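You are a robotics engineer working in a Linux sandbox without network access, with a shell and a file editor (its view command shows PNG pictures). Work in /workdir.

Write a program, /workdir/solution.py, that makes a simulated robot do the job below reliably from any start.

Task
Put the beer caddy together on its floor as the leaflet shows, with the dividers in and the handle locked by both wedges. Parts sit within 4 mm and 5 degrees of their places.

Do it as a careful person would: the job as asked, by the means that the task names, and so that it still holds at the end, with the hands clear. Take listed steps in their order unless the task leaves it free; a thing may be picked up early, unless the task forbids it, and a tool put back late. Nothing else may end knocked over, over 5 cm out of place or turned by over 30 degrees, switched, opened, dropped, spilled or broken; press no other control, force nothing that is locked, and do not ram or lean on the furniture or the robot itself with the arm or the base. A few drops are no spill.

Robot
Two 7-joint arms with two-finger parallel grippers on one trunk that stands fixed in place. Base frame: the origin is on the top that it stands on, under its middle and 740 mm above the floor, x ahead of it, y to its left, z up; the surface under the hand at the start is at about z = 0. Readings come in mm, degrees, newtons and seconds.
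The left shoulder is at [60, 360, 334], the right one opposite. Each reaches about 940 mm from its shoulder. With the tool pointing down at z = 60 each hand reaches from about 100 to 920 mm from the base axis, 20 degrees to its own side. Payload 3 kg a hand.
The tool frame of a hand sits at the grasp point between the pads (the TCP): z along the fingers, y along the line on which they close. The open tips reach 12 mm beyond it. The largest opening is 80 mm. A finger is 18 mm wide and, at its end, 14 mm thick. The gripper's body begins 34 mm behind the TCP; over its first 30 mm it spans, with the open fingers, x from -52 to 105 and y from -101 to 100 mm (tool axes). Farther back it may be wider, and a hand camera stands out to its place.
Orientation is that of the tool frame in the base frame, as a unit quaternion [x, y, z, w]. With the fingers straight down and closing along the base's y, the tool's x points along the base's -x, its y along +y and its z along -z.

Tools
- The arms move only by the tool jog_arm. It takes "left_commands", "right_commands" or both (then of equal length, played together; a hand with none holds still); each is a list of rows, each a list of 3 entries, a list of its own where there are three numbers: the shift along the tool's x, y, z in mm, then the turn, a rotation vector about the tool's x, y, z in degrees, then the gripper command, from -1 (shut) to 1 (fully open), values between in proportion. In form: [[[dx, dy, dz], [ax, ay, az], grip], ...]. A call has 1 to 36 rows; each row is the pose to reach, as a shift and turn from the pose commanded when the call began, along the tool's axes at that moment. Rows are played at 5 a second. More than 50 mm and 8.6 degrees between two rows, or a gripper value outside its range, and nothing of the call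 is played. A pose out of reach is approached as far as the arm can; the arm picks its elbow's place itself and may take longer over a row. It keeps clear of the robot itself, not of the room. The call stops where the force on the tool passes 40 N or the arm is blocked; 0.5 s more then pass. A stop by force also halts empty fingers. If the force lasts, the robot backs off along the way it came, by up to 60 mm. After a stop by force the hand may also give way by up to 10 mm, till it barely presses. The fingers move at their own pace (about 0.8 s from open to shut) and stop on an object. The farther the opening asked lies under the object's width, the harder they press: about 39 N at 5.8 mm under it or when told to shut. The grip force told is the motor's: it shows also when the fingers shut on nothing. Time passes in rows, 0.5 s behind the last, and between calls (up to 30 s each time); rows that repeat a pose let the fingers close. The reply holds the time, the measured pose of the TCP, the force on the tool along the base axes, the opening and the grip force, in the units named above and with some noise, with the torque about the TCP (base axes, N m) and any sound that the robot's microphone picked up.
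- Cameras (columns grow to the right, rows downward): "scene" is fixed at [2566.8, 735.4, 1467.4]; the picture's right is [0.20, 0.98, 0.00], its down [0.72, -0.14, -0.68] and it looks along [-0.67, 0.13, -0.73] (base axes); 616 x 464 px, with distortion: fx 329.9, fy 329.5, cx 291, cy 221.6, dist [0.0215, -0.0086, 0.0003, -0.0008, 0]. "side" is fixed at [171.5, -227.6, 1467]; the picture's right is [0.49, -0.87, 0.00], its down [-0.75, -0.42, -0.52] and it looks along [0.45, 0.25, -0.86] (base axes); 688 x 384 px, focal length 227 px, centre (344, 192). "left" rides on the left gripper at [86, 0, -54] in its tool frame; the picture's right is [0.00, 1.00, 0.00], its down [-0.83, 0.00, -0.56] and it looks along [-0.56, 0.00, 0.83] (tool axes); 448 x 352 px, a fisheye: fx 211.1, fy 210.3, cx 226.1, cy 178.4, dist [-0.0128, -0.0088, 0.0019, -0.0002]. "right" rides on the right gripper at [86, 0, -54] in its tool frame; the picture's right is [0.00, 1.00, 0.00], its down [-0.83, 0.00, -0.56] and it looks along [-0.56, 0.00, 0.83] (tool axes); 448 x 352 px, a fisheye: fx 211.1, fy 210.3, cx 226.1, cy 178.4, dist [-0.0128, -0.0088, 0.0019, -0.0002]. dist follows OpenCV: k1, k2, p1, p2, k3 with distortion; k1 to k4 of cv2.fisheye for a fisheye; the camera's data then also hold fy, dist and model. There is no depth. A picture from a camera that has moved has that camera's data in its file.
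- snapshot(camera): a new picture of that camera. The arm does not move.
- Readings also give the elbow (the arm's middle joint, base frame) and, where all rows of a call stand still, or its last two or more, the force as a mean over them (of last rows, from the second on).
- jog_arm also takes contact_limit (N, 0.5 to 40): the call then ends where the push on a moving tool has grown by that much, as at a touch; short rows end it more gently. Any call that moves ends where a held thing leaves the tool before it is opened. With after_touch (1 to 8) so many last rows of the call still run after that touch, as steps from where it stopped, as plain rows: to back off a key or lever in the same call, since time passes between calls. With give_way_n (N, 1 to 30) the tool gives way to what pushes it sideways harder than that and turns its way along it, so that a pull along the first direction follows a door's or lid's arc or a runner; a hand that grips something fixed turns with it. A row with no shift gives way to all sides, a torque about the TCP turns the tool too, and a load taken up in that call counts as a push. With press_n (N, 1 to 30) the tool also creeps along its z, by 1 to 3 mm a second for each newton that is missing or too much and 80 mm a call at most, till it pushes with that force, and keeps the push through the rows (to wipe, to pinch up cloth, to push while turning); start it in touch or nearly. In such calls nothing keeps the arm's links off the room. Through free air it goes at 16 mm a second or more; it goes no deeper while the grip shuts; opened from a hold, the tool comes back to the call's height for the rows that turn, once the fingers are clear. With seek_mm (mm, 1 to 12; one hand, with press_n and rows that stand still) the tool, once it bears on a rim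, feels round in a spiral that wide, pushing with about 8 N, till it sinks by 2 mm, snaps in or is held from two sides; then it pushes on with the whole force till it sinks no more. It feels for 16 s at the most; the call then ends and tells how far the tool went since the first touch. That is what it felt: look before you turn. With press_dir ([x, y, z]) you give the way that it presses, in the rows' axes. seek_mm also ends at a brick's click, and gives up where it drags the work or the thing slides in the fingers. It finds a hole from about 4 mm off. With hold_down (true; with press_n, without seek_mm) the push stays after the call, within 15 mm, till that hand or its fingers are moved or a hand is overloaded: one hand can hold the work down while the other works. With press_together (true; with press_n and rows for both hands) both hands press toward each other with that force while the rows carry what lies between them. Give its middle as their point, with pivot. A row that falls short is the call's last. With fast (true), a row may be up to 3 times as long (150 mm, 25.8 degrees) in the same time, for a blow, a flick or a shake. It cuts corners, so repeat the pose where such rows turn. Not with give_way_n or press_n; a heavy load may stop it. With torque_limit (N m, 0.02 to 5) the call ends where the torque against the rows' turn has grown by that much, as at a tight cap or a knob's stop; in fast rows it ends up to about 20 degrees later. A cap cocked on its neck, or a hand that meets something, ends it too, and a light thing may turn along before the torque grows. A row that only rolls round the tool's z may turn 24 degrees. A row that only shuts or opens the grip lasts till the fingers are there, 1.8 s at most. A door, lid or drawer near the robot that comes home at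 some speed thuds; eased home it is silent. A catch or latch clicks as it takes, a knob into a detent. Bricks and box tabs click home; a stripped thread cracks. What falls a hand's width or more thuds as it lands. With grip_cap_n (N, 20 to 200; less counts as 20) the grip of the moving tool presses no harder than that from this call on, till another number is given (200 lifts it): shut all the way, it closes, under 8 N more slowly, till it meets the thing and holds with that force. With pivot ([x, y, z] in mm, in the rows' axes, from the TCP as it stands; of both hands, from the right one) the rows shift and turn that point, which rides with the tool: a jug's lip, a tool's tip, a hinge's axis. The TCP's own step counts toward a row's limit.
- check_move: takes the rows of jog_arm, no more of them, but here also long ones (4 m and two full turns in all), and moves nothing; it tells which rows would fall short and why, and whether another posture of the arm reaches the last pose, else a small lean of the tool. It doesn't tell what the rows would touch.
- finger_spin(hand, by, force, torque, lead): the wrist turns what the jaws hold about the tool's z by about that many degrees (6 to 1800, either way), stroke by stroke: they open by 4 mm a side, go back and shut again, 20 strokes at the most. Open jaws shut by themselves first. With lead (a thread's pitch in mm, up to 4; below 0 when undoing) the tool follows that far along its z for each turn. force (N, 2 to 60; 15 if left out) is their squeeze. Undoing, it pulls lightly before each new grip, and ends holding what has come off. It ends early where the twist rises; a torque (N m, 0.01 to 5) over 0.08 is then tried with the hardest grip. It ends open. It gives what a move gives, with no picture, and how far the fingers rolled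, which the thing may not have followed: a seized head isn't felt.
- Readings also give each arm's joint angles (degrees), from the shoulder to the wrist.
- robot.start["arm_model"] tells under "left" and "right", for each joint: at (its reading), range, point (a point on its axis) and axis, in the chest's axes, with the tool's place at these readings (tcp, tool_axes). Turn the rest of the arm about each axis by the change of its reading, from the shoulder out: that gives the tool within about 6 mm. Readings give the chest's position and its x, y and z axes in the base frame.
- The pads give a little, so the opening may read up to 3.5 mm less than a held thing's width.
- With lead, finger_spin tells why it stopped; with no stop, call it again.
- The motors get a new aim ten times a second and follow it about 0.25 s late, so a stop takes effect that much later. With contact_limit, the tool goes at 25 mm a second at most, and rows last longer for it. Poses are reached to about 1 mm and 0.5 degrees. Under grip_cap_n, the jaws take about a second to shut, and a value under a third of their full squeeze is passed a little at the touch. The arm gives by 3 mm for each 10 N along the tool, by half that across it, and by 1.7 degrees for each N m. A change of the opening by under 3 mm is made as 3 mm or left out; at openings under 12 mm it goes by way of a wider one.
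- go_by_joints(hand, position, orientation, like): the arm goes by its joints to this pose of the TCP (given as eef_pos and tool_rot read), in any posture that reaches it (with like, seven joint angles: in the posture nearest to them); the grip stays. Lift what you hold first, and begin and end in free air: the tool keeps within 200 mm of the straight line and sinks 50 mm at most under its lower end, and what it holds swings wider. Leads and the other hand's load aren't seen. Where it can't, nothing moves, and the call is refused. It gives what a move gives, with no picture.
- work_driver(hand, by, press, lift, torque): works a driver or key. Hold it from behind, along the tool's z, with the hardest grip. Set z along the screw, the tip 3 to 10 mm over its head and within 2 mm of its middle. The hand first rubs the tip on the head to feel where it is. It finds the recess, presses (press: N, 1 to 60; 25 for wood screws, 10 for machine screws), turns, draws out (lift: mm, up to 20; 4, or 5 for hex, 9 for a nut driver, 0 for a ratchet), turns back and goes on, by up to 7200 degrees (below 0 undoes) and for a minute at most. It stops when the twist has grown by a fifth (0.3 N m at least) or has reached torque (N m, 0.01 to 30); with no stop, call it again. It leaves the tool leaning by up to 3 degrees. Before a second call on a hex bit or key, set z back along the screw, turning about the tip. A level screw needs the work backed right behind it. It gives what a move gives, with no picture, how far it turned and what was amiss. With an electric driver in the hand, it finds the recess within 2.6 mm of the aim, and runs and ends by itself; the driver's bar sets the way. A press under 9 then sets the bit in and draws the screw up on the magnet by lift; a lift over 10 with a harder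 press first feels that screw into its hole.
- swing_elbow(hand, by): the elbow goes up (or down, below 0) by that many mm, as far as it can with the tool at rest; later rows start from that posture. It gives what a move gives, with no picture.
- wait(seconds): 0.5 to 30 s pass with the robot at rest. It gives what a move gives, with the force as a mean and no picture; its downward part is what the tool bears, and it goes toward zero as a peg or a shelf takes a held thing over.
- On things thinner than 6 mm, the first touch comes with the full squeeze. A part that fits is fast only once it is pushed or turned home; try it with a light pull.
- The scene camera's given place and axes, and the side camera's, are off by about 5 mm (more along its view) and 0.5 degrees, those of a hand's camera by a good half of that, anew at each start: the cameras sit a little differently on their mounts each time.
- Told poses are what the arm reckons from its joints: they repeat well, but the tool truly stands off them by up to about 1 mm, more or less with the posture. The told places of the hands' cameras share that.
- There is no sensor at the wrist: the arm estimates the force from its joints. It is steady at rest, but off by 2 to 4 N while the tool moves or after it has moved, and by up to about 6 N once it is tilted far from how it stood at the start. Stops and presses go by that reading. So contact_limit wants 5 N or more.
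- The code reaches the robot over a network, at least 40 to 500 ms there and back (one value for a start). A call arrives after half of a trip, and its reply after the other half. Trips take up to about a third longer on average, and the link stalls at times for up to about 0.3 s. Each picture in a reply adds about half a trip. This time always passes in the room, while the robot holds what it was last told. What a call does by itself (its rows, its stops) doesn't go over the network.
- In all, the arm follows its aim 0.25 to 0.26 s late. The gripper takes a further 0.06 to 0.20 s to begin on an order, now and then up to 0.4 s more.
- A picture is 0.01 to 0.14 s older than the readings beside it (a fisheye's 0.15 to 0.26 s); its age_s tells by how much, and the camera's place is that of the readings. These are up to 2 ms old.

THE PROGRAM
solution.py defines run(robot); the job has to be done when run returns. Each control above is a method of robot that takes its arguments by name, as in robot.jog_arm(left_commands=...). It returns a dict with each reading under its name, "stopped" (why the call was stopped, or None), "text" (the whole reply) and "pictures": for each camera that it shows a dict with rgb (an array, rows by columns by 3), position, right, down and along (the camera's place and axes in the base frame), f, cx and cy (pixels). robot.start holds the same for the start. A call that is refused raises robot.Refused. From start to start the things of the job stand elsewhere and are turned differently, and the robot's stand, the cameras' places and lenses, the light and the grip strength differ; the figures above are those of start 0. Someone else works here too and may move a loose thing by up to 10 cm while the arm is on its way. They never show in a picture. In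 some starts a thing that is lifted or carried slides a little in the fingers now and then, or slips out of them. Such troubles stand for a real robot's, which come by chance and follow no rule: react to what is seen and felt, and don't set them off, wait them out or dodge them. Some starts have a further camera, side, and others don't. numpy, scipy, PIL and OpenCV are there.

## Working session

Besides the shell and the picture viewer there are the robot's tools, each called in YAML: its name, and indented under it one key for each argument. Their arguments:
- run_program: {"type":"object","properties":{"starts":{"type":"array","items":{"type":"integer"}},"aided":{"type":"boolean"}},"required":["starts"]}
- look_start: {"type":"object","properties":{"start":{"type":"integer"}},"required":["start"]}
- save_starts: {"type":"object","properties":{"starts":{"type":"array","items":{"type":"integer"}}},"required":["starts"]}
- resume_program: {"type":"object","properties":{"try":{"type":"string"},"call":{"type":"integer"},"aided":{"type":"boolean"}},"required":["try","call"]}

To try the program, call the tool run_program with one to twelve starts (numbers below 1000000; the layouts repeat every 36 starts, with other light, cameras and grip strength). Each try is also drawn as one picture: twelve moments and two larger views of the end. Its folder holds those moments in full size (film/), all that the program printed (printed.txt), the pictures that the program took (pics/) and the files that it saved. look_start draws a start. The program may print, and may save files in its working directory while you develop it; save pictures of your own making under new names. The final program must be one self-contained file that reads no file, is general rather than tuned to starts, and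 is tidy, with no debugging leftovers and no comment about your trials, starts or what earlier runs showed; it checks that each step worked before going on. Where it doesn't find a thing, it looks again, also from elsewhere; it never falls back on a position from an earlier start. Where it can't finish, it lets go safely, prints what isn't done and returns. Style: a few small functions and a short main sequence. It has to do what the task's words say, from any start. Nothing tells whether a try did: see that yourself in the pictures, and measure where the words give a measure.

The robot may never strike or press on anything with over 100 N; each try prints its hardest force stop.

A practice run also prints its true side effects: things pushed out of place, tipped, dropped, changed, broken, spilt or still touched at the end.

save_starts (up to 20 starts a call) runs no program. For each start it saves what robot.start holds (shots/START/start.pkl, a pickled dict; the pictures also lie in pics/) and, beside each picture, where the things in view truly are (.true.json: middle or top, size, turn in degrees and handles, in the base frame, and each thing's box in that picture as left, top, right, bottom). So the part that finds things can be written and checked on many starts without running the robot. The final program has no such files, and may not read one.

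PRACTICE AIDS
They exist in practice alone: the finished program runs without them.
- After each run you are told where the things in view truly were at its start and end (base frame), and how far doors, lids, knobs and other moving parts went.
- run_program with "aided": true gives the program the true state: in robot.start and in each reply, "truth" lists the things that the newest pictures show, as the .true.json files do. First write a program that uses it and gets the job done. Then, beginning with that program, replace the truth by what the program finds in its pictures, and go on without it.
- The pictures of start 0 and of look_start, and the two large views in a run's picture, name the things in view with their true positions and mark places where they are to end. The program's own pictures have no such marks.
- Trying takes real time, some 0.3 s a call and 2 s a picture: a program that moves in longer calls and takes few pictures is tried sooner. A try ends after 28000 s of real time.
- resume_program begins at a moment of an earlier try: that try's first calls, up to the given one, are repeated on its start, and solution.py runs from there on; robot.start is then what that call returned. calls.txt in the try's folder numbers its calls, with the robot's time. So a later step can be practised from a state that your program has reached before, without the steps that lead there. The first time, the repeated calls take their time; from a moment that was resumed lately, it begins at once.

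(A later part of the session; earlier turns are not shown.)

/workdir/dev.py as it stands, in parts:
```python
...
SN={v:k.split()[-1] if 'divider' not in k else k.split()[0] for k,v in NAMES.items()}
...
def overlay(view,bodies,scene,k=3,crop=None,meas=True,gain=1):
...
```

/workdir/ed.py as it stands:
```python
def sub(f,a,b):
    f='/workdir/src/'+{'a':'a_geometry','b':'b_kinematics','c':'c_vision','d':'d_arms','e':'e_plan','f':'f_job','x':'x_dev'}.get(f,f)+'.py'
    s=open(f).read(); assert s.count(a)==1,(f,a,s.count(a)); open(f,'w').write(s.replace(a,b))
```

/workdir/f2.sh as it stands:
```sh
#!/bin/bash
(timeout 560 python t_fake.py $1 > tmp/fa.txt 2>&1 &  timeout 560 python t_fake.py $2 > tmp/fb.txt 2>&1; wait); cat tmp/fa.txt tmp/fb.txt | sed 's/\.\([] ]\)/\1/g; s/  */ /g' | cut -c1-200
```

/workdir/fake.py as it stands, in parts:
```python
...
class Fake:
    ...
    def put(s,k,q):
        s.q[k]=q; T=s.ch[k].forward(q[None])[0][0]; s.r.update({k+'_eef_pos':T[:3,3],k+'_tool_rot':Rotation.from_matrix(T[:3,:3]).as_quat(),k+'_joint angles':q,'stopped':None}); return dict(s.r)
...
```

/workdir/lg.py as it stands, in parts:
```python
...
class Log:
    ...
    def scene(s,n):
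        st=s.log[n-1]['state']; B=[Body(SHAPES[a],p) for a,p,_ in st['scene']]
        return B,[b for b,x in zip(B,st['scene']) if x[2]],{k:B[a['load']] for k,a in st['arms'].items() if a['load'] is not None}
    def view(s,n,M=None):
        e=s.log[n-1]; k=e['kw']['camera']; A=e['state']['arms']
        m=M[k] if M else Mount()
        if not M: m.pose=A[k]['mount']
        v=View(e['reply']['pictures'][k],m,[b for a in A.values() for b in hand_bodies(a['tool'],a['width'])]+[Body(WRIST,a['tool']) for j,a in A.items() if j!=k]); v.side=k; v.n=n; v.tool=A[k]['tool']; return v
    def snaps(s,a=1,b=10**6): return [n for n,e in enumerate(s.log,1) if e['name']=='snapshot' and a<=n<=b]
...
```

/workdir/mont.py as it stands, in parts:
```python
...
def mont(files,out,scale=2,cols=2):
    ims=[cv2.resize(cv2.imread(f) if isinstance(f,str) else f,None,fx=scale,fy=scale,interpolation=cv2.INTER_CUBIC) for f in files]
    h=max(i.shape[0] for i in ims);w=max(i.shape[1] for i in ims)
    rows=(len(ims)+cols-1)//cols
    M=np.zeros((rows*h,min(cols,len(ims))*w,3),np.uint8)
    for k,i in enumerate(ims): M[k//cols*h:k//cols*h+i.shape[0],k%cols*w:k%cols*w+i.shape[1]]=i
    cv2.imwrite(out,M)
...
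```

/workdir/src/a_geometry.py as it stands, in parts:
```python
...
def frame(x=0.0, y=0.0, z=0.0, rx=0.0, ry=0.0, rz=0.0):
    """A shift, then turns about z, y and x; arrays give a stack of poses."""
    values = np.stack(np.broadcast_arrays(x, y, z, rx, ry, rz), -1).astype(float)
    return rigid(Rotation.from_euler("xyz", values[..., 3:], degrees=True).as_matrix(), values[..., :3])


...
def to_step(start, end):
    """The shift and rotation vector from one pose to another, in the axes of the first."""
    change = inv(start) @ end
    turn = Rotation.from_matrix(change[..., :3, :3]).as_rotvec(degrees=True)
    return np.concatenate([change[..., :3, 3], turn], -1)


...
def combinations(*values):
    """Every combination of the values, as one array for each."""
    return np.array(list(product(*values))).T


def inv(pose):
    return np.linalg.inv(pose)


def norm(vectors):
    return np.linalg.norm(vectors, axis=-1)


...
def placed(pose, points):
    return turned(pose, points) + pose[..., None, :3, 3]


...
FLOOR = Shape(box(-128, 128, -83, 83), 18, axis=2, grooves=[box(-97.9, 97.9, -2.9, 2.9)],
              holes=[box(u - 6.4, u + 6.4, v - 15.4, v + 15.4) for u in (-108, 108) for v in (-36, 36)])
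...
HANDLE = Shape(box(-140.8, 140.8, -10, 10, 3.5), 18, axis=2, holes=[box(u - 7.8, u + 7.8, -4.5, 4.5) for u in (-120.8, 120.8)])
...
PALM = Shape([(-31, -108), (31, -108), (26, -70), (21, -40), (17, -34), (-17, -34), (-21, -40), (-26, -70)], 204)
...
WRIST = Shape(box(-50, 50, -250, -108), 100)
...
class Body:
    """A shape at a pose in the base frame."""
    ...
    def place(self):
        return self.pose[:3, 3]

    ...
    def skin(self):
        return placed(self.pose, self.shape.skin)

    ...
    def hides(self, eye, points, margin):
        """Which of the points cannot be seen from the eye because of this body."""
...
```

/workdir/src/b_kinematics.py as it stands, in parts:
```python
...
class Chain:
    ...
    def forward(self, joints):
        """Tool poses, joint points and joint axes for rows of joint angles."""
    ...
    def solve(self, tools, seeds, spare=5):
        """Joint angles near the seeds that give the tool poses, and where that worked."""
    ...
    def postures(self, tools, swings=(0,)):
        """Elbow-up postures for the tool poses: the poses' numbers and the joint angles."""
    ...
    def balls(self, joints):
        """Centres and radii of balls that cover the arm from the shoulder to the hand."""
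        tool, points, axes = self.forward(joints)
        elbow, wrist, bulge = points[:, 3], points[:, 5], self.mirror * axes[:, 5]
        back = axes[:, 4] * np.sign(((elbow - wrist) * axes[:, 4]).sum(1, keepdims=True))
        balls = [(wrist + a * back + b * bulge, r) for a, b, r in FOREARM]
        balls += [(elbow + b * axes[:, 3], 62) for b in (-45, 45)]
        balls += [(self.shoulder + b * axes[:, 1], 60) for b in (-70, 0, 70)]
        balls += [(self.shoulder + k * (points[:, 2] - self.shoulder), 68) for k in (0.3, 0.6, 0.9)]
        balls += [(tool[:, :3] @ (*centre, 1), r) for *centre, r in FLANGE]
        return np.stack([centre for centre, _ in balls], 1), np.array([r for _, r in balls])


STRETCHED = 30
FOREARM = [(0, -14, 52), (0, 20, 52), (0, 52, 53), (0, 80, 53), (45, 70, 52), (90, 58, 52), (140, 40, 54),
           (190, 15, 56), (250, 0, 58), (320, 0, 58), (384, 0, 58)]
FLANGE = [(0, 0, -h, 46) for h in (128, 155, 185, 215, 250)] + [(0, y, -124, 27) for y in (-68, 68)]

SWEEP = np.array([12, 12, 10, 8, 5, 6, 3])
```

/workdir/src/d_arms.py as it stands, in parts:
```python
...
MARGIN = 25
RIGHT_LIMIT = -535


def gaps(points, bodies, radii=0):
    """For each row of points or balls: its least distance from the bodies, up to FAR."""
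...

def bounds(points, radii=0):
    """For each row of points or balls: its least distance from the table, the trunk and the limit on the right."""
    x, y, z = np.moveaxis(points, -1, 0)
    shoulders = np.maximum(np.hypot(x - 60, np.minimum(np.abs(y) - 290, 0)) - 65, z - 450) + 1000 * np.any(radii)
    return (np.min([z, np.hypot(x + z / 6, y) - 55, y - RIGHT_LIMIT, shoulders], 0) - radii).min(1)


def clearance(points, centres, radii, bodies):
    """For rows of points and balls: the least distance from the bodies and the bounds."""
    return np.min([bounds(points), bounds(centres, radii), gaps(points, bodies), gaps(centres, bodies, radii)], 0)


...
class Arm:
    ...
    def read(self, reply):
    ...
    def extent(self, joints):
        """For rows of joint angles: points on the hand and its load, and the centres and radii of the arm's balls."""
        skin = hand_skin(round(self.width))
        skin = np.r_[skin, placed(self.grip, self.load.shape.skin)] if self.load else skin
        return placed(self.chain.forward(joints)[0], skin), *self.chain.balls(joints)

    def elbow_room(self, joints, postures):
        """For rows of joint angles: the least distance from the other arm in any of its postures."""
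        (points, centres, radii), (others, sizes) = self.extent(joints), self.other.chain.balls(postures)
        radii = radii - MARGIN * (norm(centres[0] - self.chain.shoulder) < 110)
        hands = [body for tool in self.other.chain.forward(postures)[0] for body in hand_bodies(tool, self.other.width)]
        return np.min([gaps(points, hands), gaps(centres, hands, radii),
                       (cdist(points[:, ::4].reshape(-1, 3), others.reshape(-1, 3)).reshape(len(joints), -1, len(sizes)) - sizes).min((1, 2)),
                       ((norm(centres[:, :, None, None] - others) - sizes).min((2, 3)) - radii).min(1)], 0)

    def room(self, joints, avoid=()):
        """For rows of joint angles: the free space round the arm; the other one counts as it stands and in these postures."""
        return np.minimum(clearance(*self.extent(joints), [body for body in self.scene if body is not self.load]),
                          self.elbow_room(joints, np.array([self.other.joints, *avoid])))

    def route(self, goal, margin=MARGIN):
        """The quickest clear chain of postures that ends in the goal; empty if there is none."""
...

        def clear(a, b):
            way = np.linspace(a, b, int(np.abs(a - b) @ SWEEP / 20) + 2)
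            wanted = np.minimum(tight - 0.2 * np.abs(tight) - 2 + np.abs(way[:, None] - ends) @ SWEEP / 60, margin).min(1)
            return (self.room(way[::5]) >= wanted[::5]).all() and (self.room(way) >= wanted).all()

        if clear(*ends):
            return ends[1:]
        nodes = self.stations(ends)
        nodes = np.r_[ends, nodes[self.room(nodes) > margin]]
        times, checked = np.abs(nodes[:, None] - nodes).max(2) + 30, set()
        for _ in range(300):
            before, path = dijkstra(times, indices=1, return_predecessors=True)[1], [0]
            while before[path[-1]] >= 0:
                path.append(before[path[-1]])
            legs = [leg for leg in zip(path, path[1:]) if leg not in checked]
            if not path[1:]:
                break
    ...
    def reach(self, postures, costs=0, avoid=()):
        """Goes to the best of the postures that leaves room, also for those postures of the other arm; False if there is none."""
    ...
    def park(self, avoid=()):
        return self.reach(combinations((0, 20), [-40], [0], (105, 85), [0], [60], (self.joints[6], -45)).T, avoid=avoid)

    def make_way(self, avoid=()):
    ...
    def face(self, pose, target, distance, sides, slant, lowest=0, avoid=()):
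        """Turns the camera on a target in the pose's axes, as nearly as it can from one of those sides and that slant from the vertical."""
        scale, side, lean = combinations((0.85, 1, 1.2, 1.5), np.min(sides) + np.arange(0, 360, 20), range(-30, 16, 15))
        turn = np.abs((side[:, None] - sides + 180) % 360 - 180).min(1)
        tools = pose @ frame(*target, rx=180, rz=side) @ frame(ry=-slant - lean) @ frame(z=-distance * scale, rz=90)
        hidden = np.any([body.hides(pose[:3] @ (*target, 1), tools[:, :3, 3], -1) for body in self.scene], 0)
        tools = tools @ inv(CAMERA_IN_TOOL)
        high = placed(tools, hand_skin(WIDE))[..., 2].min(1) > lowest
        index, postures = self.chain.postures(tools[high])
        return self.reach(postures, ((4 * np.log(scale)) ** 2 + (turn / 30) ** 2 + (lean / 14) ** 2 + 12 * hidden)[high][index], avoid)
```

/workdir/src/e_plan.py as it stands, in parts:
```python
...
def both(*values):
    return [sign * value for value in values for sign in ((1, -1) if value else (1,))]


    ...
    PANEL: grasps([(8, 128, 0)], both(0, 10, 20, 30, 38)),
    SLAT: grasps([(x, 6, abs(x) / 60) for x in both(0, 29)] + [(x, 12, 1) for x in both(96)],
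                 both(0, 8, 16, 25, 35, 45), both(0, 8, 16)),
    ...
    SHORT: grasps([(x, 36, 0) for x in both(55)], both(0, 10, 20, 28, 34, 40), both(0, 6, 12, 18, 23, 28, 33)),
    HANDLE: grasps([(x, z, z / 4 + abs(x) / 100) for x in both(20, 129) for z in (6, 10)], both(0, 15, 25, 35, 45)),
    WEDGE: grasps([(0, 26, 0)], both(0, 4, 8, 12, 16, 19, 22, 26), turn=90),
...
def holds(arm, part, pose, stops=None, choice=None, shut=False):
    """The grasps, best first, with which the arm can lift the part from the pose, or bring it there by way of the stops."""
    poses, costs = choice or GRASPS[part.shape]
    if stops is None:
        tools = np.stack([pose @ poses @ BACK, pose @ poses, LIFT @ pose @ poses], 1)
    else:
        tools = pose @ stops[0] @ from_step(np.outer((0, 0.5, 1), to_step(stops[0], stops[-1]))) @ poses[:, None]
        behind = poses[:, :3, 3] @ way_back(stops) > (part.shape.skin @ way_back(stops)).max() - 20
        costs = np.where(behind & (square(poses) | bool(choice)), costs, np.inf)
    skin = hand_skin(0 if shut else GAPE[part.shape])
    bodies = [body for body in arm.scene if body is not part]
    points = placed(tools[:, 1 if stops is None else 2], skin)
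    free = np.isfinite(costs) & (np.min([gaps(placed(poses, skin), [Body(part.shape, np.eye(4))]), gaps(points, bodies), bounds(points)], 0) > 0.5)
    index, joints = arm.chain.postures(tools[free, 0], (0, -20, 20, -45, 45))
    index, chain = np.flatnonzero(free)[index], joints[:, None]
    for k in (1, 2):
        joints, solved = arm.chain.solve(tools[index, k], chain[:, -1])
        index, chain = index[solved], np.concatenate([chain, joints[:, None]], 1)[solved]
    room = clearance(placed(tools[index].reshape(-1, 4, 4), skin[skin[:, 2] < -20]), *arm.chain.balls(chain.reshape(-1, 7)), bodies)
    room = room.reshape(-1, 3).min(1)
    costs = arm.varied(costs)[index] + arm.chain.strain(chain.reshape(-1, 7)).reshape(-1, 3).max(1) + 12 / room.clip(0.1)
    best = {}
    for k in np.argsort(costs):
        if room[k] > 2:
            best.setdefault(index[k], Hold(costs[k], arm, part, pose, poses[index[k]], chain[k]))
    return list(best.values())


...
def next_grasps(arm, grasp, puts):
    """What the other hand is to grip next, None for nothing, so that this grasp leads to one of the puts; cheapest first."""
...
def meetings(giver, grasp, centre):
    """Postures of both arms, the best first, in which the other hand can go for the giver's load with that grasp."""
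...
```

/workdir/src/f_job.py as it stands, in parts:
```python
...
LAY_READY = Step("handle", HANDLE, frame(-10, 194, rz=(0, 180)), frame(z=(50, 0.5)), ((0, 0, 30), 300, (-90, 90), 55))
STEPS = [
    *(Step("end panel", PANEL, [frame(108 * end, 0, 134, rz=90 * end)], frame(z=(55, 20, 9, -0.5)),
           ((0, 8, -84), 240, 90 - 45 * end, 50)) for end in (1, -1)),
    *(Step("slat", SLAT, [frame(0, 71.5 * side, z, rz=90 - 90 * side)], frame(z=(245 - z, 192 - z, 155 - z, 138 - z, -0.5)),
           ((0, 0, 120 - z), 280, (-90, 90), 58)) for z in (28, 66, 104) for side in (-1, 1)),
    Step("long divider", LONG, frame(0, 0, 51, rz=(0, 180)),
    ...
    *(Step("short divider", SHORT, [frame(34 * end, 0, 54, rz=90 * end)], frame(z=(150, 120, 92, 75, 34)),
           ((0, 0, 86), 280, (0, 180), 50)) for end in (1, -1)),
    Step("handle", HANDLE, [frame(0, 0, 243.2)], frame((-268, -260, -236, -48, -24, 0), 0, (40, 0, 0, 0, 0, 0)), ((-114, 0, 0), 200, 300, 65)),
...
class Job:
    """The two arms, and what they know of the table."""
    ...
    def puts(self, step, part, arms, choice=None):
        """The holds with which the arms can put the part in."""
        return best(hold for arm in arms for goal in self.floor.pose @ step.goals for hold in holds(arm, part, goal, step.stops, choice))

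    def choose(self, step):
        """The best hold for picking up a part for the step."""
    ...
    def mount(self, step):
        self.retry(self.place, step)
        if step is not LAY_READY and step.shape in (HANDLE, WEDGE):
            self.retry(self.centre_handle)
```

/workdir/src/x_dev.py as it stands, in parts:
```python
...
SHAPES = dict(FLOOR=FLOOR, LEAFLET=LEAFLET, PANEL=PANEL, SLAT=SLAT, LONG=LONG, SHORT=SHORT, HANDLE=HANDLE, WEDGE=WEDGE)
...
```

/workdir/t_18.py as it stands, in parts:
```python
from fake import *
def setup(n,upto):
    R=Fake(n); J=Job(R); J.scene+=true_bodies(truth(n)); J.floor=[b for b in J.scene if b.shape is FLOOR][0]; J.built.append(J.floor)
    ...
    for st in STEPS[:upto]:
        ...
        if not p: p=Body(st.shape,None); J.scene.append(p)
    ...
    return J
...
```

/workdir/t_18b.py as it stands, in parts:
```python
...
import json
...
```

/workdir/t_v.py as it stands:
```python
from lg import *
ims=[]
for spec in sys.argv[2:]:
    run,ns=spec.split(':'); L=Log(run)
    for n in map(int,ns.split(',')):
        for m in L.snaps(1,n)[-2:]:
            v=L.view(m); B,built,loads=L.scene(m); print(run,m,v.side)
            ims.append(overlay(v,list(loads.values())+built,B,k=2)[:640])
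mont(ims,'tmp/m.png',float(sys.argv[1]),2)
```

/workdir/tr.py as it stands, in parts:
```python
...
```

```bash
cd /workdir && sed -i 's/; lf.pose=\[b for b in true_bodies.*//; /^d=pickle/d' t_18b.py && python t_18b.py | cut -c1-260; python - <<'E'
from lg import *
L=Log('011_start18'); S=L.snaps()
ims=[]
for n in (S[2],S[3],S[6],S[7]):
    v=L.view(n); B,built,loads=L.scene(len(L.log)); ims.append(overlay(v,[],B,k=2))
mont(ims,'tmp/m.png',0.7,2)
E
```

```text
(no leaflet truth)l 0.0 1.0 {} 
l -0.0 -1.0 {'leaflet': np.float64(8.0)} 
l 4.0 1.0 {'panel': np.float64(6.0)} 
l 4.0 -1.0 {'panel': np.float64(6.0)} 
l -4.0 1.0 {} 
l -4.0 -1.0 {'leaflet': np.float64(0.0)} 
l 8.0 1.0 {'panel': np.float64(1.0), 'slat': np.float64(7.0)} 
l 8.0 -1.0 {'panel': np.float64(2.0), 'slat': np.float64(7.0)} 
l -8.0 1.0 {} 
l -12.0 1.0 {} 
l 16.0 1.0 {'panel': np.float64(1.0), 'slat': np.float64(-0.0)} 
l -16.0 1.0 {} 
l -16.0 -1.0 {'leaflet': np.float64(1.0)} 
l -19.0 1.0 {} 
l -19.0 -1.0 {'leaflet': np.float64(0.0)} 
l -22.0 1.0 {} 
l -26.0 1.0 {} 
r 0.0 1.0 {} bounds [45. 33. 47. -6. 53.] {'panel': array([-40., -24., -55.,  -7., -48.]), 'bar': array([-29., -17., -40.,  -2., -45.])}
r -0.0 -1.0 {'leaflet': np.float64(8.0)} bounds [ 45.  13.  33. -26.  47.  45.  -6. -68.  53.  46.] {'panel': array([-40., -15., -24.,   1., -55., -32.,  -7.,  17., -48., -47.]), 'bar': array([-29., -10., -17.,   5., -40., -23.,  -2.,  21., -45., -34.])}
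r 4.0 1.0 {'panel': np.float64(6.0)} bounds [45. 42. 48.  3. 54.] {'panel': array([-34., -23., -48.,  -9., -55.]), 'bar': array([-39., -25., -51., -10., -53.])}
r 4.0 -1.0 {'panel': np.float64(6.0)} bounds [ 45.  22.  42. -17.  48.  45.   3. -59.  54.  46.] {'panel': array([-34., -16., -23.,  -2., -48., -28.,  -9.,  12., -55., -41.]), 'bar': array([-39., -18., -25.,  -3., -51., -32., -10.,  12., -53., -45.])}
r -4.0 1.0 {} bounds [ 45.  23.  47. -15.  52.] {'panel': array([-38., -22., -47.,  -4., -41.]), 'bar': array([-19.,  -7., -27.,   6., -32.])}
r -4.0 -1.0 {'leaflet': np.float64(0.0)} bounds [ 45.   4.  23. -34.  47.  41. -15. -79.  52.  45.] {'panel': array([-38., -13., -21.,   5., -47., -30.,  -4.,  23., -41., -43.]), 'bar': array([-19.,  -1.,  -7.,  14., -27., -13.,   6.,  30., -32., -23.])}
r 8.0 1.0 {'panel': np.float64(1.0), 'slat': np.float64(7.0)} bounds [46. 45. 49. 12. 55.] {'panel': array([-29., -19., -40.,  -9., -51.]), 'bar': array([-46., -32., -60., -18., -54.])}
r 8.0 -1.0 {'panel': np.float64(2.0), 'slat': np.float64(7.0)} bounds [ 46.  31.  45.  -8.  49.  45.  12. -51.  55.  47.] {'panel': array([-29., -14., -19.,  -4., -40., -23.,  -9.,   7., -51., -35.]), 'bar': array([-46., -25., -32., -11., -60., -39., -18.,   4
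r -8.0 1.0 {} bounds [ 45.  15.  46. -25.  51.] {'panel': array([-27., -16., -33.,   2., -29.]), 'bar': array([ -7.,   3., -14.,  16., -19.])}
r -12.0 1.0 {} bounds [ 45.   6.  46. -34.  50.] {'panel': array([-15.,  -7., -19.,  10., -15.]), 'bar': array([ 5., 14., -0., 26., -4.])}
r 16.0 1.0 {'panel': np.float64(1.0), 'slat': np.float64(-0.0)} bounds [47. 45. 51. 41. 58.] {'panel': array([-25., -19., -31., -14., -47.]), 'bar': array([-54., -45., -49., -36., -53.])}
r -16.0 1.0 {} bounds [ 35.  -2.  35. -44.  35.] {'panel': array([-3.,  4., -4., 19., -0.])}
r -16.0 -1.0 {'leaflet': np.float64(1.0)} bounds [  35.  -22.   -2.  -60.   35.   16.  -44. -111.   35.   35.] {'panel': array([-3., 10.,  4., 26., -4.,  0., 19., 44., -0., -4.])}
r -19.0 1.0 {} bounds [ 23.  -8.  23. -51.  23.] {'panel': array([ 7., 14.,  7., 27., 11.])}
r -19.0 -1.0 {'leaflet': np.float64(0.0)} bounds [  23.  -28.   -8.  -66.   23.   10.  -51. -119.   23.   23.] {'panel': array([ 7., 19., 14., 33.,  7., 10., 27., 50., 11.,  7.])}
r -22.0 1.0 {} bounds [ 10. -14.  10. -57.  10.] {}
r -26.0 1.0 {} bounds [ -6. -22.  -6. -65.  -6.] {}
```

View /workdir/tmp/m.png

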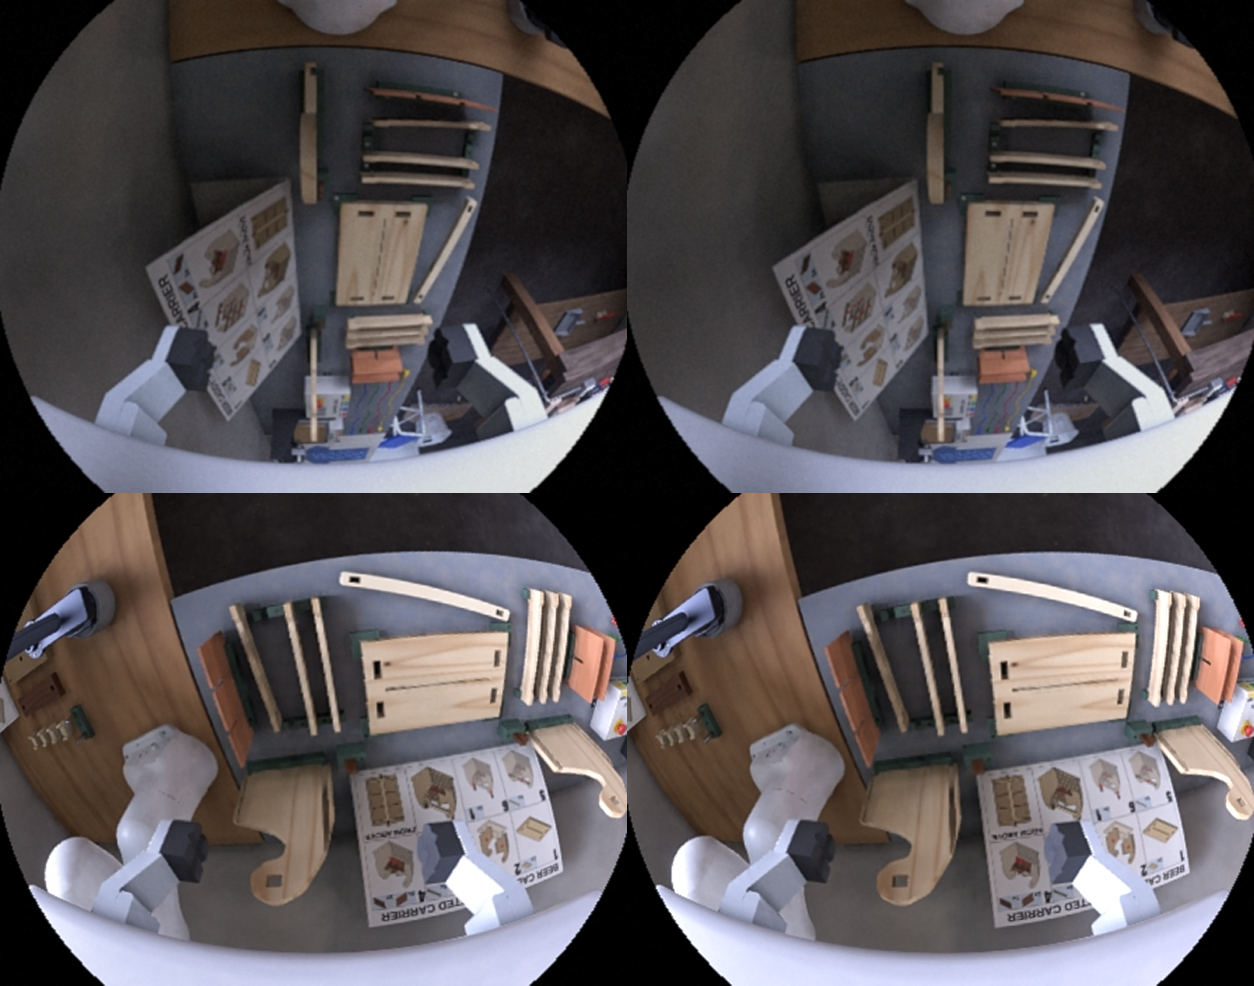

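```bash
cd /workdir && python - <<'E'
from ed import sub
sub('d','RIGHT_LIMIT = -535\n','WALL_BEHIND_FLOOR = 370\n')
sub('d','''def bounds(points, radii=0):
    """For each row of points or balls: its least distance from the table, the trunk and the limit on the right."""
    x, y, z = np.moveaxis(points, -1, 0)
''','''def bounds(points, bodies, radii=0):
    """For each row of points or balls: its least distance from the bodies, the table, the trunk and the wall."""
    x, y, z = np.moveaxis(points, -1, 0)
    wall = [y - body.place[1] + WALL_BEHIND_FLOOR for body in bodies if body.shape is FLOOR]
''')
sub('d','''    return (np.min([z, np.hypot(x + z / 6, y) - 55, y - RIGHT_LIMIT, shoulders], 0) - radii).min(1)
''','''    fixed = np.min([z, np.hypot(x + z / 6, y) - 55, shoulders, *wall], 0) - radii
    return np.minimum(fixed.min(1), gaps(points, bodies, radii))
''')
sub('d','''    """For rows of points and balls: the least distance from the bodies and the bounds."""
    return np.min([bounds(points), bounds(centres, radii), gaps(points, bodies), gaps(centres, bodies, radii)], 0)
''','''    return np.minimum(bounds(points, bodies), bounds(centres, bodies, radii))
''')
sub('e','np.min([gaps(placed(poses, skin), [Body(part.shape, np.eye(4))]), gaps(points, bodies), bounds(points)], 0) > 0.5','np.minimum(gaps(placed(poses, skin), [Body(part.shape, np.eye(4))]), bounds(points, bodies)) > 0.5')
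sub('e','for x in both(0, 29)] + [(x, 12, 1) for x in both(96)]','for x in both(0, 29, 64)] + [(x, 12, 4) for x in both(95)]')
sub('e','for x in both(20, 129) for z','for x in both(20, 105, 129) for z')
sub('e','.max() - 20','.max() - 40')
E
cat >> fake.py <<'E'
def from_log(run,n):
    from lg import Log,SHAPES
    L=Log(run); st=L.log[n-1]['state']; R=Fake(int(run.split('start')[1])%36); J=Job(R)
    for nme,p,built in st['scene']:
        b=Body(SHAPES[nme],np.array(p)); J.scene.append(b)
        if built: J.built.append(b)
        if nme=='FLOOR': J.floor=b
    J.homes.update({J.scene[k]:p for k,p in st['homes'].items()})
    for a in J.arms:
        d=st['arms'][a.side]; R.r[a.side+'_grip_width']=d['width']; a.read(R.put(a.side,d['joints'])); a.tool=d['tool']; a.aim=d['aim']; a.mount.pose=d['mount']; a.opening=d['opening']
        if d['load'] is not None: a.load=J.scene[d['load']]; a.grip=d['grip']
    return J,L
E
cat > t_g.py <<'E'
from fake import *
for run,n,k in (('017_start10',350,5),('017_start10',437,6)):
    J,L=from_log(run,n); t=time.time(); h=J.choose(STEPS[k]); a=h.arm
    print(a.side,h.part.place,to_step(np.eye(4),h.grasp),h.cost,h.joints.round(),a.room(h.joints),time.time()-t)
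    a.other.park(); t=time.time(); print(np.round(a.route(h.joints[0])),time.time()-t)
    P,c,r=a.extent(h.joints[:1]); print({SN[b.shape]:(gaps(P,[b]).round(),gaps(c,[b],r).round()) for b in J.scene if min(gaps(P,[b]),gaps(c,[b],r))<25})
E
python t_g.py
```

```text
left [ 267.26 -148.66   19.36] [-95.     0.    12.   175.73  -0.    38.96] 8.424334228262458 [[ 76.  51.  -1.  74.  -8.  78. -18.]
 [ 75.  52.  -1.  82.  -9.  70. -17.]
 [ 75.  47.  -1.  83.  -9.  73. -18.]] [4.76 8.03 8.03] 8.661531209945679
[] 0.004721879959106445
{}
left [ 267.26 -148.66   19.36] [-95.     0.    12.   175.73  -0.    38.96] 7.972768498973522 [[ 76.  51.  -1.  74.  -8.  78. -18.]
 [ 75.  52.  -1.  82.  -9.  70. -17.]
 [ 75.  47.  -1.  83.  -9.  73. -18.]] [4.76 7.45 7.45] 4.822167634963989
[] 0.004544258117675781
{}
```

```bash
cd /workdir && python - <<'E'
from ed import sub
sub('d','''        def clear(a, b):
            way = np.linspace(a, b, int(np.abs(a - b) @ SWEEP / 20) + 2)
            wanted = np.minimum(tight - 0.2 * np.abs(tight) - 2 + np.abs(way[:, None] - ends) @ SWEEP / 60, margin).min(1)
            return (self.room(way[::5]) >= wanted[::5]).all() and (self.room(way) >= wanted).all()
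''','''        def roomy(joints):
            return self.room(joints) >= np.minimum(tight - 0.2 * np.abs(tight) - 2 + np.abs(joints[:, None] - ends) @ SWEEP / 60, margin).min(1)

        def clear(a, b):
            way = np.linspace(a, b, int(np.abs(a - b) @ SWEEP / 20) + 2)
            return roomy(way[::5]).all() and roomy(way).all()
''')
sub('d','nodes[self.room(nodes) > margin]]','nodes[roomy(nodes)]]')
sub('d','''                       ((norm(centres[:, :, None, None] - others) - sizes).min((2, 3)) - radii).min(1)], 0)
''','''                       self.other.chain.distance(postures, centres, radii)], 0)
''')
sub('d','''                       (cdist(points[:, ::4].reshape(-1, 3), others.reshape(-1, 3)).reshape(len(joints), -1, len(sizes)) - sizes).min((1, 2)),
''','''                       self.other.chain.distance(postures, points[:, ::5]),
''')
sub('d','''        (points, centres, radii), (others, sizes) = self.extent(joints), self.other.chain.balls(postures)
''','''        points, centres, radii = self.extent(joints)
''')
sub('b','''        return np.stack([centre for centre, _ in balls], 1), np.array([r for _, r in balls])
''','''        return np.stack([centre for centre, _ in balls], 1), np.array([r for _, r in balls])

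    def distance(self, postures, points, radii=0):
        """For each row of points or balls: its least distance from this arm in any of the postures."""
        centres, sizes = self.balls(postures)
        distances = cdist(points.reshape(-1, 3), centres.reshape(-1, 3)) - np.tile(sizes, len(postures))
        return (distances.min(1).reshape(points.shape[:2]) - radii).min(1)
''')
sub('e','''    room = clearance(placed(tools[index].reshape(-1, 4, 4), skin[skin[:, 2] < -20]), *arm.chain.balls(chain.reshape(-1, 7)), bodies)
    room = room.reshape(-1, 3).min(1)
''','''    balls = arm.chain.balls(chain.reshape(-1, 7))
    room = clearance(placed(tools[index].reshape(-1, 4, 4), skin[skin[:, 2] < -20]), *balls, bodies)
    room = np.minimum(room, arm.other.chain.distance(PARKED[:1], *balls) - 8).reshape(-1, 3).min(1)
''')
sub('d','''        return self.reach(combinations((0, 20), [-40], [0], (105, 85), [0], [60], (self.joints[6], -45)).T, avoid=avoid)
''','''        return self.reach(np.r_[PARKED, np.where(np.arange(7) < 6, PARKED, self.joints)], avoid=avoid)
''')
sub('d','''WALL_BEHIND_FLOOR = 370
''','''WALL_BEHIND_FLOOR = 370
PARKED = combinations((0, 20), [-40], [0], (105, 85), [0], [60], [-45]).T
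''')
sub('d','''        hidden = np.any([body.hides(pose[:3] @ (*target, 1), tools[:, :3, 3], -1) for body in self.scene], 0)
''','''        hands = [Body(shape, tool) for tool in self.other.chain.forward(np.array([self.other.joints, *avoid]))[0] for shape in (PALM, WRIST)]
        hidden = sum((12 if body in self.scene else 2) * body.hides(pose[:3] @ (*target, 1), tools[:, :3, 3], -1) for body in self.scene + hands)
''')
sub('d','+ 12 * hidden)','+ hidden.clip(0, 14))')
sub('f','((0, 0, 86), 280, (0, 180), 50))','((0, 0, 86), 280, (40, 140), 50))')
E
python t_g.py; ./f2.sh 10 18
```

```text
left [ 780.99 -109.03   23.59] [ 95.     0.    12.   178.25   0.   -25.05] 8.552999320040476 [[ 18.  64.  10.  56.   7.  54. -72.]
 [ 20.  74.  10.  47.   6.  54. -71.]
 [ 20.  67.  10.  51.   7.  56. -70.]] [39.27 -2.34 28.38] 10.094423055648804
[[ 18.  64.  10.  56.   7.  54. -72.]] 0.06061983108520508
{}
left [ 267.26 -148.66   19.36] [-95.     0.    12.   178.25  -0.    25.05] 8.313344538157473 [[ 44.  51.  38.  87. -37.  71.  -2.]
 [ 44.  55.  36.  90. -40.  65.  -1.]
 [ 43.  50.  38.  91. -38.  68.  -2.]] [21.67  8.59  8.59] 5.710895776748657
[[ 43.  18.  26.  85.  -8.  73. -27.]
 [ 44.  51.  38.  87. -37.  71.  -2.]] 0.42847180366516113
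{'long': (array([25.]), array([50.]))}
===== 10
-1 handle pick [574 22] r c4.2 u20 lean[0 0] cam[ 1 -0] | eye 300 az70 sl55 | put r c0.4 u-20 lean[ 0 -0] cam[ 1 -0] | 7s robot 31
0 end panel pick [ 850 -300] r c0.7 u8 lean[-10 -0] cam[-1 0] | eye 288 az115 sl50 | put r c0.3 u8 lean[ -0 -10] cam[-0 -1] | 1s robot 61
1 end panel pick [ 270 -300] l c0.5 u8 lean[-0 -0] cam[-1 0] | noroute eye 360 az-35 sl65 | put l c0.2 u8 lean[-0 0] cam[-0 1] | 7s robot 92
2 slat pick [ 338 -110] r c3.9 u0 lean[ 0 16] cam[ 0 -1] | eye 336 az90 sl73 | put r c1.5 u-0 lean[16 -0] cam[-1 0] | 25s robot 134
3 slat pick [ 376 -110] r c4.9 u-64 lean[0 8] cam[ 0 -1] | eye 280 az-70 sl73 | put l c0.7 u-29 lean[0 0] cam[ 1 -0] | 18s robot 187
4 slat pick [ 744 -110] l c5.1 u-64 lean[-0 8] cam[-0 1] | eye 336 az90 sl58 | put r c0.9 u0 lean[16 0] cam[-1 -0] | 15s robot 243
5 slat pick [ 782 -110] l c8.5 u-95 lean[-0 16] cam[-0 1] | eye 336 az90 sl58 | put r c1.2 u0 lean[16 0] cam[-1 -0] | 10s robot 296
6 slat pick [ 267 -149] l c8.3 u95 lean[ -2 -16] cam[0 1] | eye 336 az70 sl58 | put r c0.8 u-0 lean[-16 -0] cam[1 0] | 10s robot 354
7 slat pick [ 820 -110] r c8.1 u95 lean[ 0 -35] cam[-0 1] | eye 336 az-110 sl58 | put l c0.4 u0 lean[ 8 -0] cam[-1 -0] | 10s robot 412
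8 long divider pick [ 225 -120] l c5.7 u18 lean[-0 -8] cam[-0 1] | eye 336 az-90 sl45 | put l c2.0 u18 lean[8 0] cam[-1 -0] | 13s robot 447
9 short divider pick [ 875 -130] r c5.1 u55 lean[ -5 -28] cam[ 0 -1] | eye 280 az130 sl50 | put r c0.8 u-55 lean[ -0 -28] cam[-0 -1] | 7s robot 485
10 short divider pick [ 921 -130] r c13.4 u55 lean[-23 -34] cam[-0 1] | eye 420 az50 sl50 | put r c0.7 u-55 lean[-0 34] cam[ 0 -1] | 6s robot 524
11 handle pick [550 29] l c8.9 u-129 lean[-0 -0] cam[ 1 -0] | eye 240 az-40 sl65 | put l c2.0 u-129 lean[0 0] cam[1 0] | eye 200 az-100 sl65 | eye 190 az125 sl55 | eye 190 az-55 sl55 | 9s robot 573
12 wedge pick [ 390 -285] l c1.0 u0 lean[-0 -8] cam[0 1] | eye 285 az-120 sl65 | put l c0.3 u0 lean[-0 -8] cam[0 1] | eye 190 az125 sl55 | eye 190 az-55 sl55 | 7s robot 620
13 wedge pick [ 730 -285] r c1.6 u0 lean[ -0 -16] cam[0 1] | eye 228 az80 sl80 | put r c0.4 u-0 lean[ -0 -16] cam[-0 1] | eye 190 az125 sl55 | eye 190 az-55 sl55 | 2s robot 672
===== 18
-1 handle pick [ 553 -117] r c4.2 u20 lean[0 0] cam[ 1 -0] | eye 300 az70 sl55 | put r c0.4 u-20 lean[ 0 -0] cam[ 1 -0] | 8s robot 31
0 end panel pick [ 850 -400] r c0.7 u8 lean[-10 -0] cam[-1 0] | eye 288 az115 sl50 | put r c0.3 u8 lean[ -0 -10] cam[-0 -1] | 2s robot 61
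1 end panel pick [ 270 -400] r c1.6 u8 lean[20 -0] cam[-1 0] | eye 288 az65 sl50 | put r c0.4 u8 lean[ 0 -20] cam[-0 1] | 1s robot 92
2 slat pick [ 338 -210] r c4.2 u0 lean[ 0 16] cam[ 0 -1] | noroute 
 room [43.98 6 ] 94 [[ 4 -26 1 147 24 59 82]
 [ 32 1 0 162 -29 29 -31]] [[ 452 -273 326]
 [ 338 -193 87]] other [453 360 820]

 TROUBLE there is no clear way for the right arm ['<lambda>', 'place', 'pick', 'pick', 'trav', 'travel']
29s robot 98
3 slat pick [ 338 -210] l c3.6 u29 lean[-0 -0] cam[-0 1] | eye 280 az-70 sl73 | put l c0.6 u-29 lean[ 0 -0] cam[ 1 -0] | 18s robot 136
4 slat pick [ 376 -210] l c4.7 u-64 lean[-0 16] cam[-0 1] | eye 336 az90 sl58 | put r c0.9 u0 lean[16 0] cam[-1 -0] | 20s robot 189
5 slat pick [ 744 -210] r c5.2 u-64 lean[0 8] cam[ 0 -1] | eye 336 az-90 sl58 | put l c0.9 u0 lean[-16 0] cam[ 1 -0] | 12s robot 243
6 slat pick [ 782 -210] r c9.6 u-64 lean[ 0 16] cam[ 0 -1] | eye 280 az110 sl73 | put r c0.9 u0 lean[16 0] cam[-1 -0] | 24s robot 319
7 slat pick [ 820 -210] r c7.5 u-95 lean[ 0 -8] cam[ 0 -1] | eye 336 az-110 sl58 | put l c0.4 u-0 lean[ 8 -0] cam[-1 0] | 8s robot 375
8 long divider pick [ 225 -220] l c8.9 u-52 lean[ 0 -8] cam[ 0 -1] | eye 336 az-90 sl45 | put l c3.7 u-52 lean[ 8 -0] cam[1 0] | 18s robot 415
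9 short divider pick [ 875 -230] r c4.7 u55 lean[ -6 -20] cam[ 0 -1] | eye 280 az110 sl50 | put r c0.7 u-55 lean[ -0 -20] cam[-0 -1] | 8s robot 452
10 short divider pick [ 921 -230] r c13.3 u55 lean[-23 -34] cam[-0 1] | eye 420 az70 sl65 | put r c0.8 u-55 lean[-0 34] cam[ 0 -1] | 6s robot 492
11 handle
 TROUBLE no handle can be gripped ['<lambda>', 'place', 'choose']
5s robot 494
12 wedge pick [ 730 -385] r c1.8 u0 lean[ -0 -12] cam[0 1] | eye 228 az120 sl80 | put r c0.3 u0 lean[ 0 12] cam[-0 -1] | eye 228 az125 sl70 | eye 190 az-55 sl55 | 3s robot 541
13 wedge pick [ 390 -385] r c1.7 u0 lean[-0 -8] cam[0 1] | eye 228 az80 sl80 | put r c0.3 u0 lean[-0 8] cam[ 0 -1] | eye 190 az125 sl55 | eye 190 az-55 sl55 | 5s robot 592
```

```bash
cd /workdir && python - <<'E'
from ed import sub
sub('d','''        hands = [Body(shape, tool) for tool in self.other.chain.forward(np.array([self.other.joints, *avoid]))[0] for shape in (PALM, WRIST)]
        hidden = sum((12 if body in self.scene else 2) * body.hides(pose[:3] @ (*target, 1), tools[:, :3, 3], -1) for body in self.scene + hands)
''','''        bodies = self.scene + [Body(shape, self.other.tool) for shape in (PALM, WRIST)]
        hidden = np.any([body.hides(pose[:3] @ (*target, 1), tools[:, :3, 3], -1) for body in bodies if body is not self.other.load], 0)
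''')
sub('d','+ hidden.clip(0, 14))','+ 12 * hidden)')
E
cat > t_18b.py <<'E'
from t_18 import *
J=setup(18,2); a=J.right; J.left.park(); a.read(a.robot.put('right',np.array([4,-26,1,147,24,59,82.])))
g=np.array([32,1,0,162,-29,29,-31.]); T=a.chain.forward(g[None])[0][0]
for up in (0,20,40,70,120,160,230,300):
    Q,ok=a.chain.solve((frame(z=up)@T)[None],g); P,c,r=a.extent(Q); print(up,ok,Q.round(),bounds(P,[]).round(),bounds(c,[],r).round(),{SN[b.shape]+str(int(b.place[0])):(gaps(P,[b]).round(),gaps(c,[b],r).round()) for b in J.scene if min(gaps(P,[b]),gaps(c,[b],r))<25})
t=time.time();print(a.route(g),time.time()-t)
J=setup(18,11); p=[b for b in J.scene if b.shape is HANDLE][0]; p.pose=J.floor.pose@LAY_READY.goals[0]@frame(z=0)
for st in (STEPS[11],STEPS[11]._replace(stops=STEPS[11].stops[:-1])):
    print([(h.arm.side[0],round(h.cost,1),to_step(np.eye(4),h.grasp).round()) for h in J.puts(st,p,J.arms)[:4]])
print([(h.arm.side[0],round(h.cost,1),to_step(np.eye(4),h.grasp).round()) for h in [J.choose(st)]])
E
python t_18b.py
```

```text
(no leaflet truth)0 [ True] [[ 32.   1.   0. 162. -29.  29. -31.]] [50.] [50.] {'panel452': (array([2.]), array([50.])), 'long225': (array([18.]), array([50.]))}
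20 [ True] [[ 32.  -3.   1. 163. -26.  33. -34.]] [50.] [50.] {'panel452': (array([2.]), array([50.]))}
40 [ True] [[ 32.  -8.   1. 163. -23.  36. -37.]] [50.] [50.] {'panel452': (array([18.]), array([50.]))}
70 [ True] [[ 32. -14.   3. 163. -19.  42. -40.]] [50.] [50.] {}
120 [ True] [[ 31. -22.   5. 161. -14.  51. -45.]] [50.] [50.] {}
160 [ True] [[ 32. -27.   5. 159. -13.  59. -47.]] [50.] [50.] {}
230 [ True] [[ 32. -33.   4. 152. -11.  71. -50.]] [50.] [50.] {}
300 [ True] [[ 33. -36.   4. 144. -11.  82. -52.]] [50.] [50.] {}
[] 7.6591620445251465
(no leaflet truth)[]
[('l', np.float64(4.5), array([-105.,    0.,    6.,  180.,    0.,    0.])), ('l', np.float64(5.0), array([-105.,    0.,   10.,  180.,    0.,    0.])), ('l', np.float64(6.4), array([-129.,    0.,   10.,  176.,    0.,  -39.])), ('l', np.float64(6.8), array([-105.,    0.,   10.,  178.,    0.,  -23.]))]
[('l', np.float64(8.4), array([105.,   0.,   6.,   0., 180.,   0.]))]
```

```bash
cd /workdir && python - <<'E'
from ed import sub
sub('d','''        way = np.linspace(*ends, 5).repeat(7, 0)
        tools = self.chain.forward(way)[0]
        back, near, up = np.tile([(120, 0, 0), (0, 0, 70), (0, 0, 160), (0, 0, 300), (0, 100, 100), (150, 80, 150), (0, 220, 200)], (5, 1)).T
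''','''        way = np.linspace(*ends, 5).repeat(len(DETOURS), 0)
        tools = self.chain.forward(way)[0]
        back, near, up = np.tile(DETOURS, (5, 1)).T
''')
sub('d','''PARKED =''','''DETOURS = [(50, 0, 0), (120, 0, 0), (0, 0, 35), (0, 0, 70), (0, 0, 160), (0, 0, 300), (0, 100, 100), (150, 80, 150), (0, 220, 200)]
PARKED =''')
E
cat > t_g.py <<'E'
from fake import *
J,L=from_log('017_start15',840); a=J.right; st=STEPS[10]
print(to_step(np.eye(4),inv(a.grip)), a.tool[:3,3])
P=J.puts(st,a.load,J.arms); print([(h.arm.side[0],round(h.cost,1),to_step(frame(rx=180),h.grasp).round()[[0,3,4,5]].tolist()) for h in P])
C=next_grasps(a,inv(a.grip),P); print(len(C),[c for c,_ in C][:5])
for c,g in C[:6]: print(to_step(np.eye(4),g),len(list(meetings(a,g,J.floor.place+(-60,70,430)))))
E
python t_g.py; python t_v.py 0.8 017_start15:726,732,832
```

```text
[-48.42   0.04  38.06 178.38   0.06 -24.05] [ 527.4 -107.   249.3]
[('r', np.float64(1.0), [-55.0, -0.0, 20.0, 0.0]), ('l', np.float64(1.0), [-55.0, -31.0, 0.0, -177.0]), ('r', np.float64(1.2), [-55.0, -0.0, 28.0, 0.0]), ('l', np.float64(1.2), [-55.0, -44.0, 0.0, -175.0]), ('r', np.float64(1.4), [-55.0, 0.0, 10.0, 0.0]), ('l', np.float64(1.4), [-55.0, -0.0, 28.0, 0.0]), ('l', np.float64(1.4), [-55.0, -0.0, 20.0, 0.0]), ('r', np.float64(1.5), [-55.0, -0.0, 34.0, 0.0]), ('l', np.float64(1.5), [-55.0, -16.0, 0.0, -179.0]), ('l', np.float64(1.6), [-55.0, -53.0, 0.0, -172.0]), ('l', np.float64(1.7), [-55.0, -0.0, 34.0, 0.0]), ('r', np.float64(1.8), [-55.0, 0.0, 40.0, 0.0]), ('r', np.float64(2.0), [-55.0, -31.0, 0.0, -177.0]), ('l', np.float64(2.0), [-55.0, -62.0, 0.0, -169.0]), ('l', np.float64(2.1), [-55.0, 0.0, 40.0, 0.0]), ('l', np.float64(2.2), [-55.0, 0.0, 10.0, 0.0]), ('r', np.float64(2.2), [-55.0, -44.0, 0.0, -175.0]), ('r',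 np.float64(2.5), [-55.0, -53.0, 0.0, -172.0]), ('r', np.float64(2.6), [-55.0, -16.0, 0.0, -179.0]), ('r', np.float64(2.9), [-55.0, -62.0, 0.0, -169.0])]
0 []
017_start15 722 left
017_start15 726 right
017_start15 731 right
017_start15 732 left
017_start15 831 right
017_start15 832 left
```

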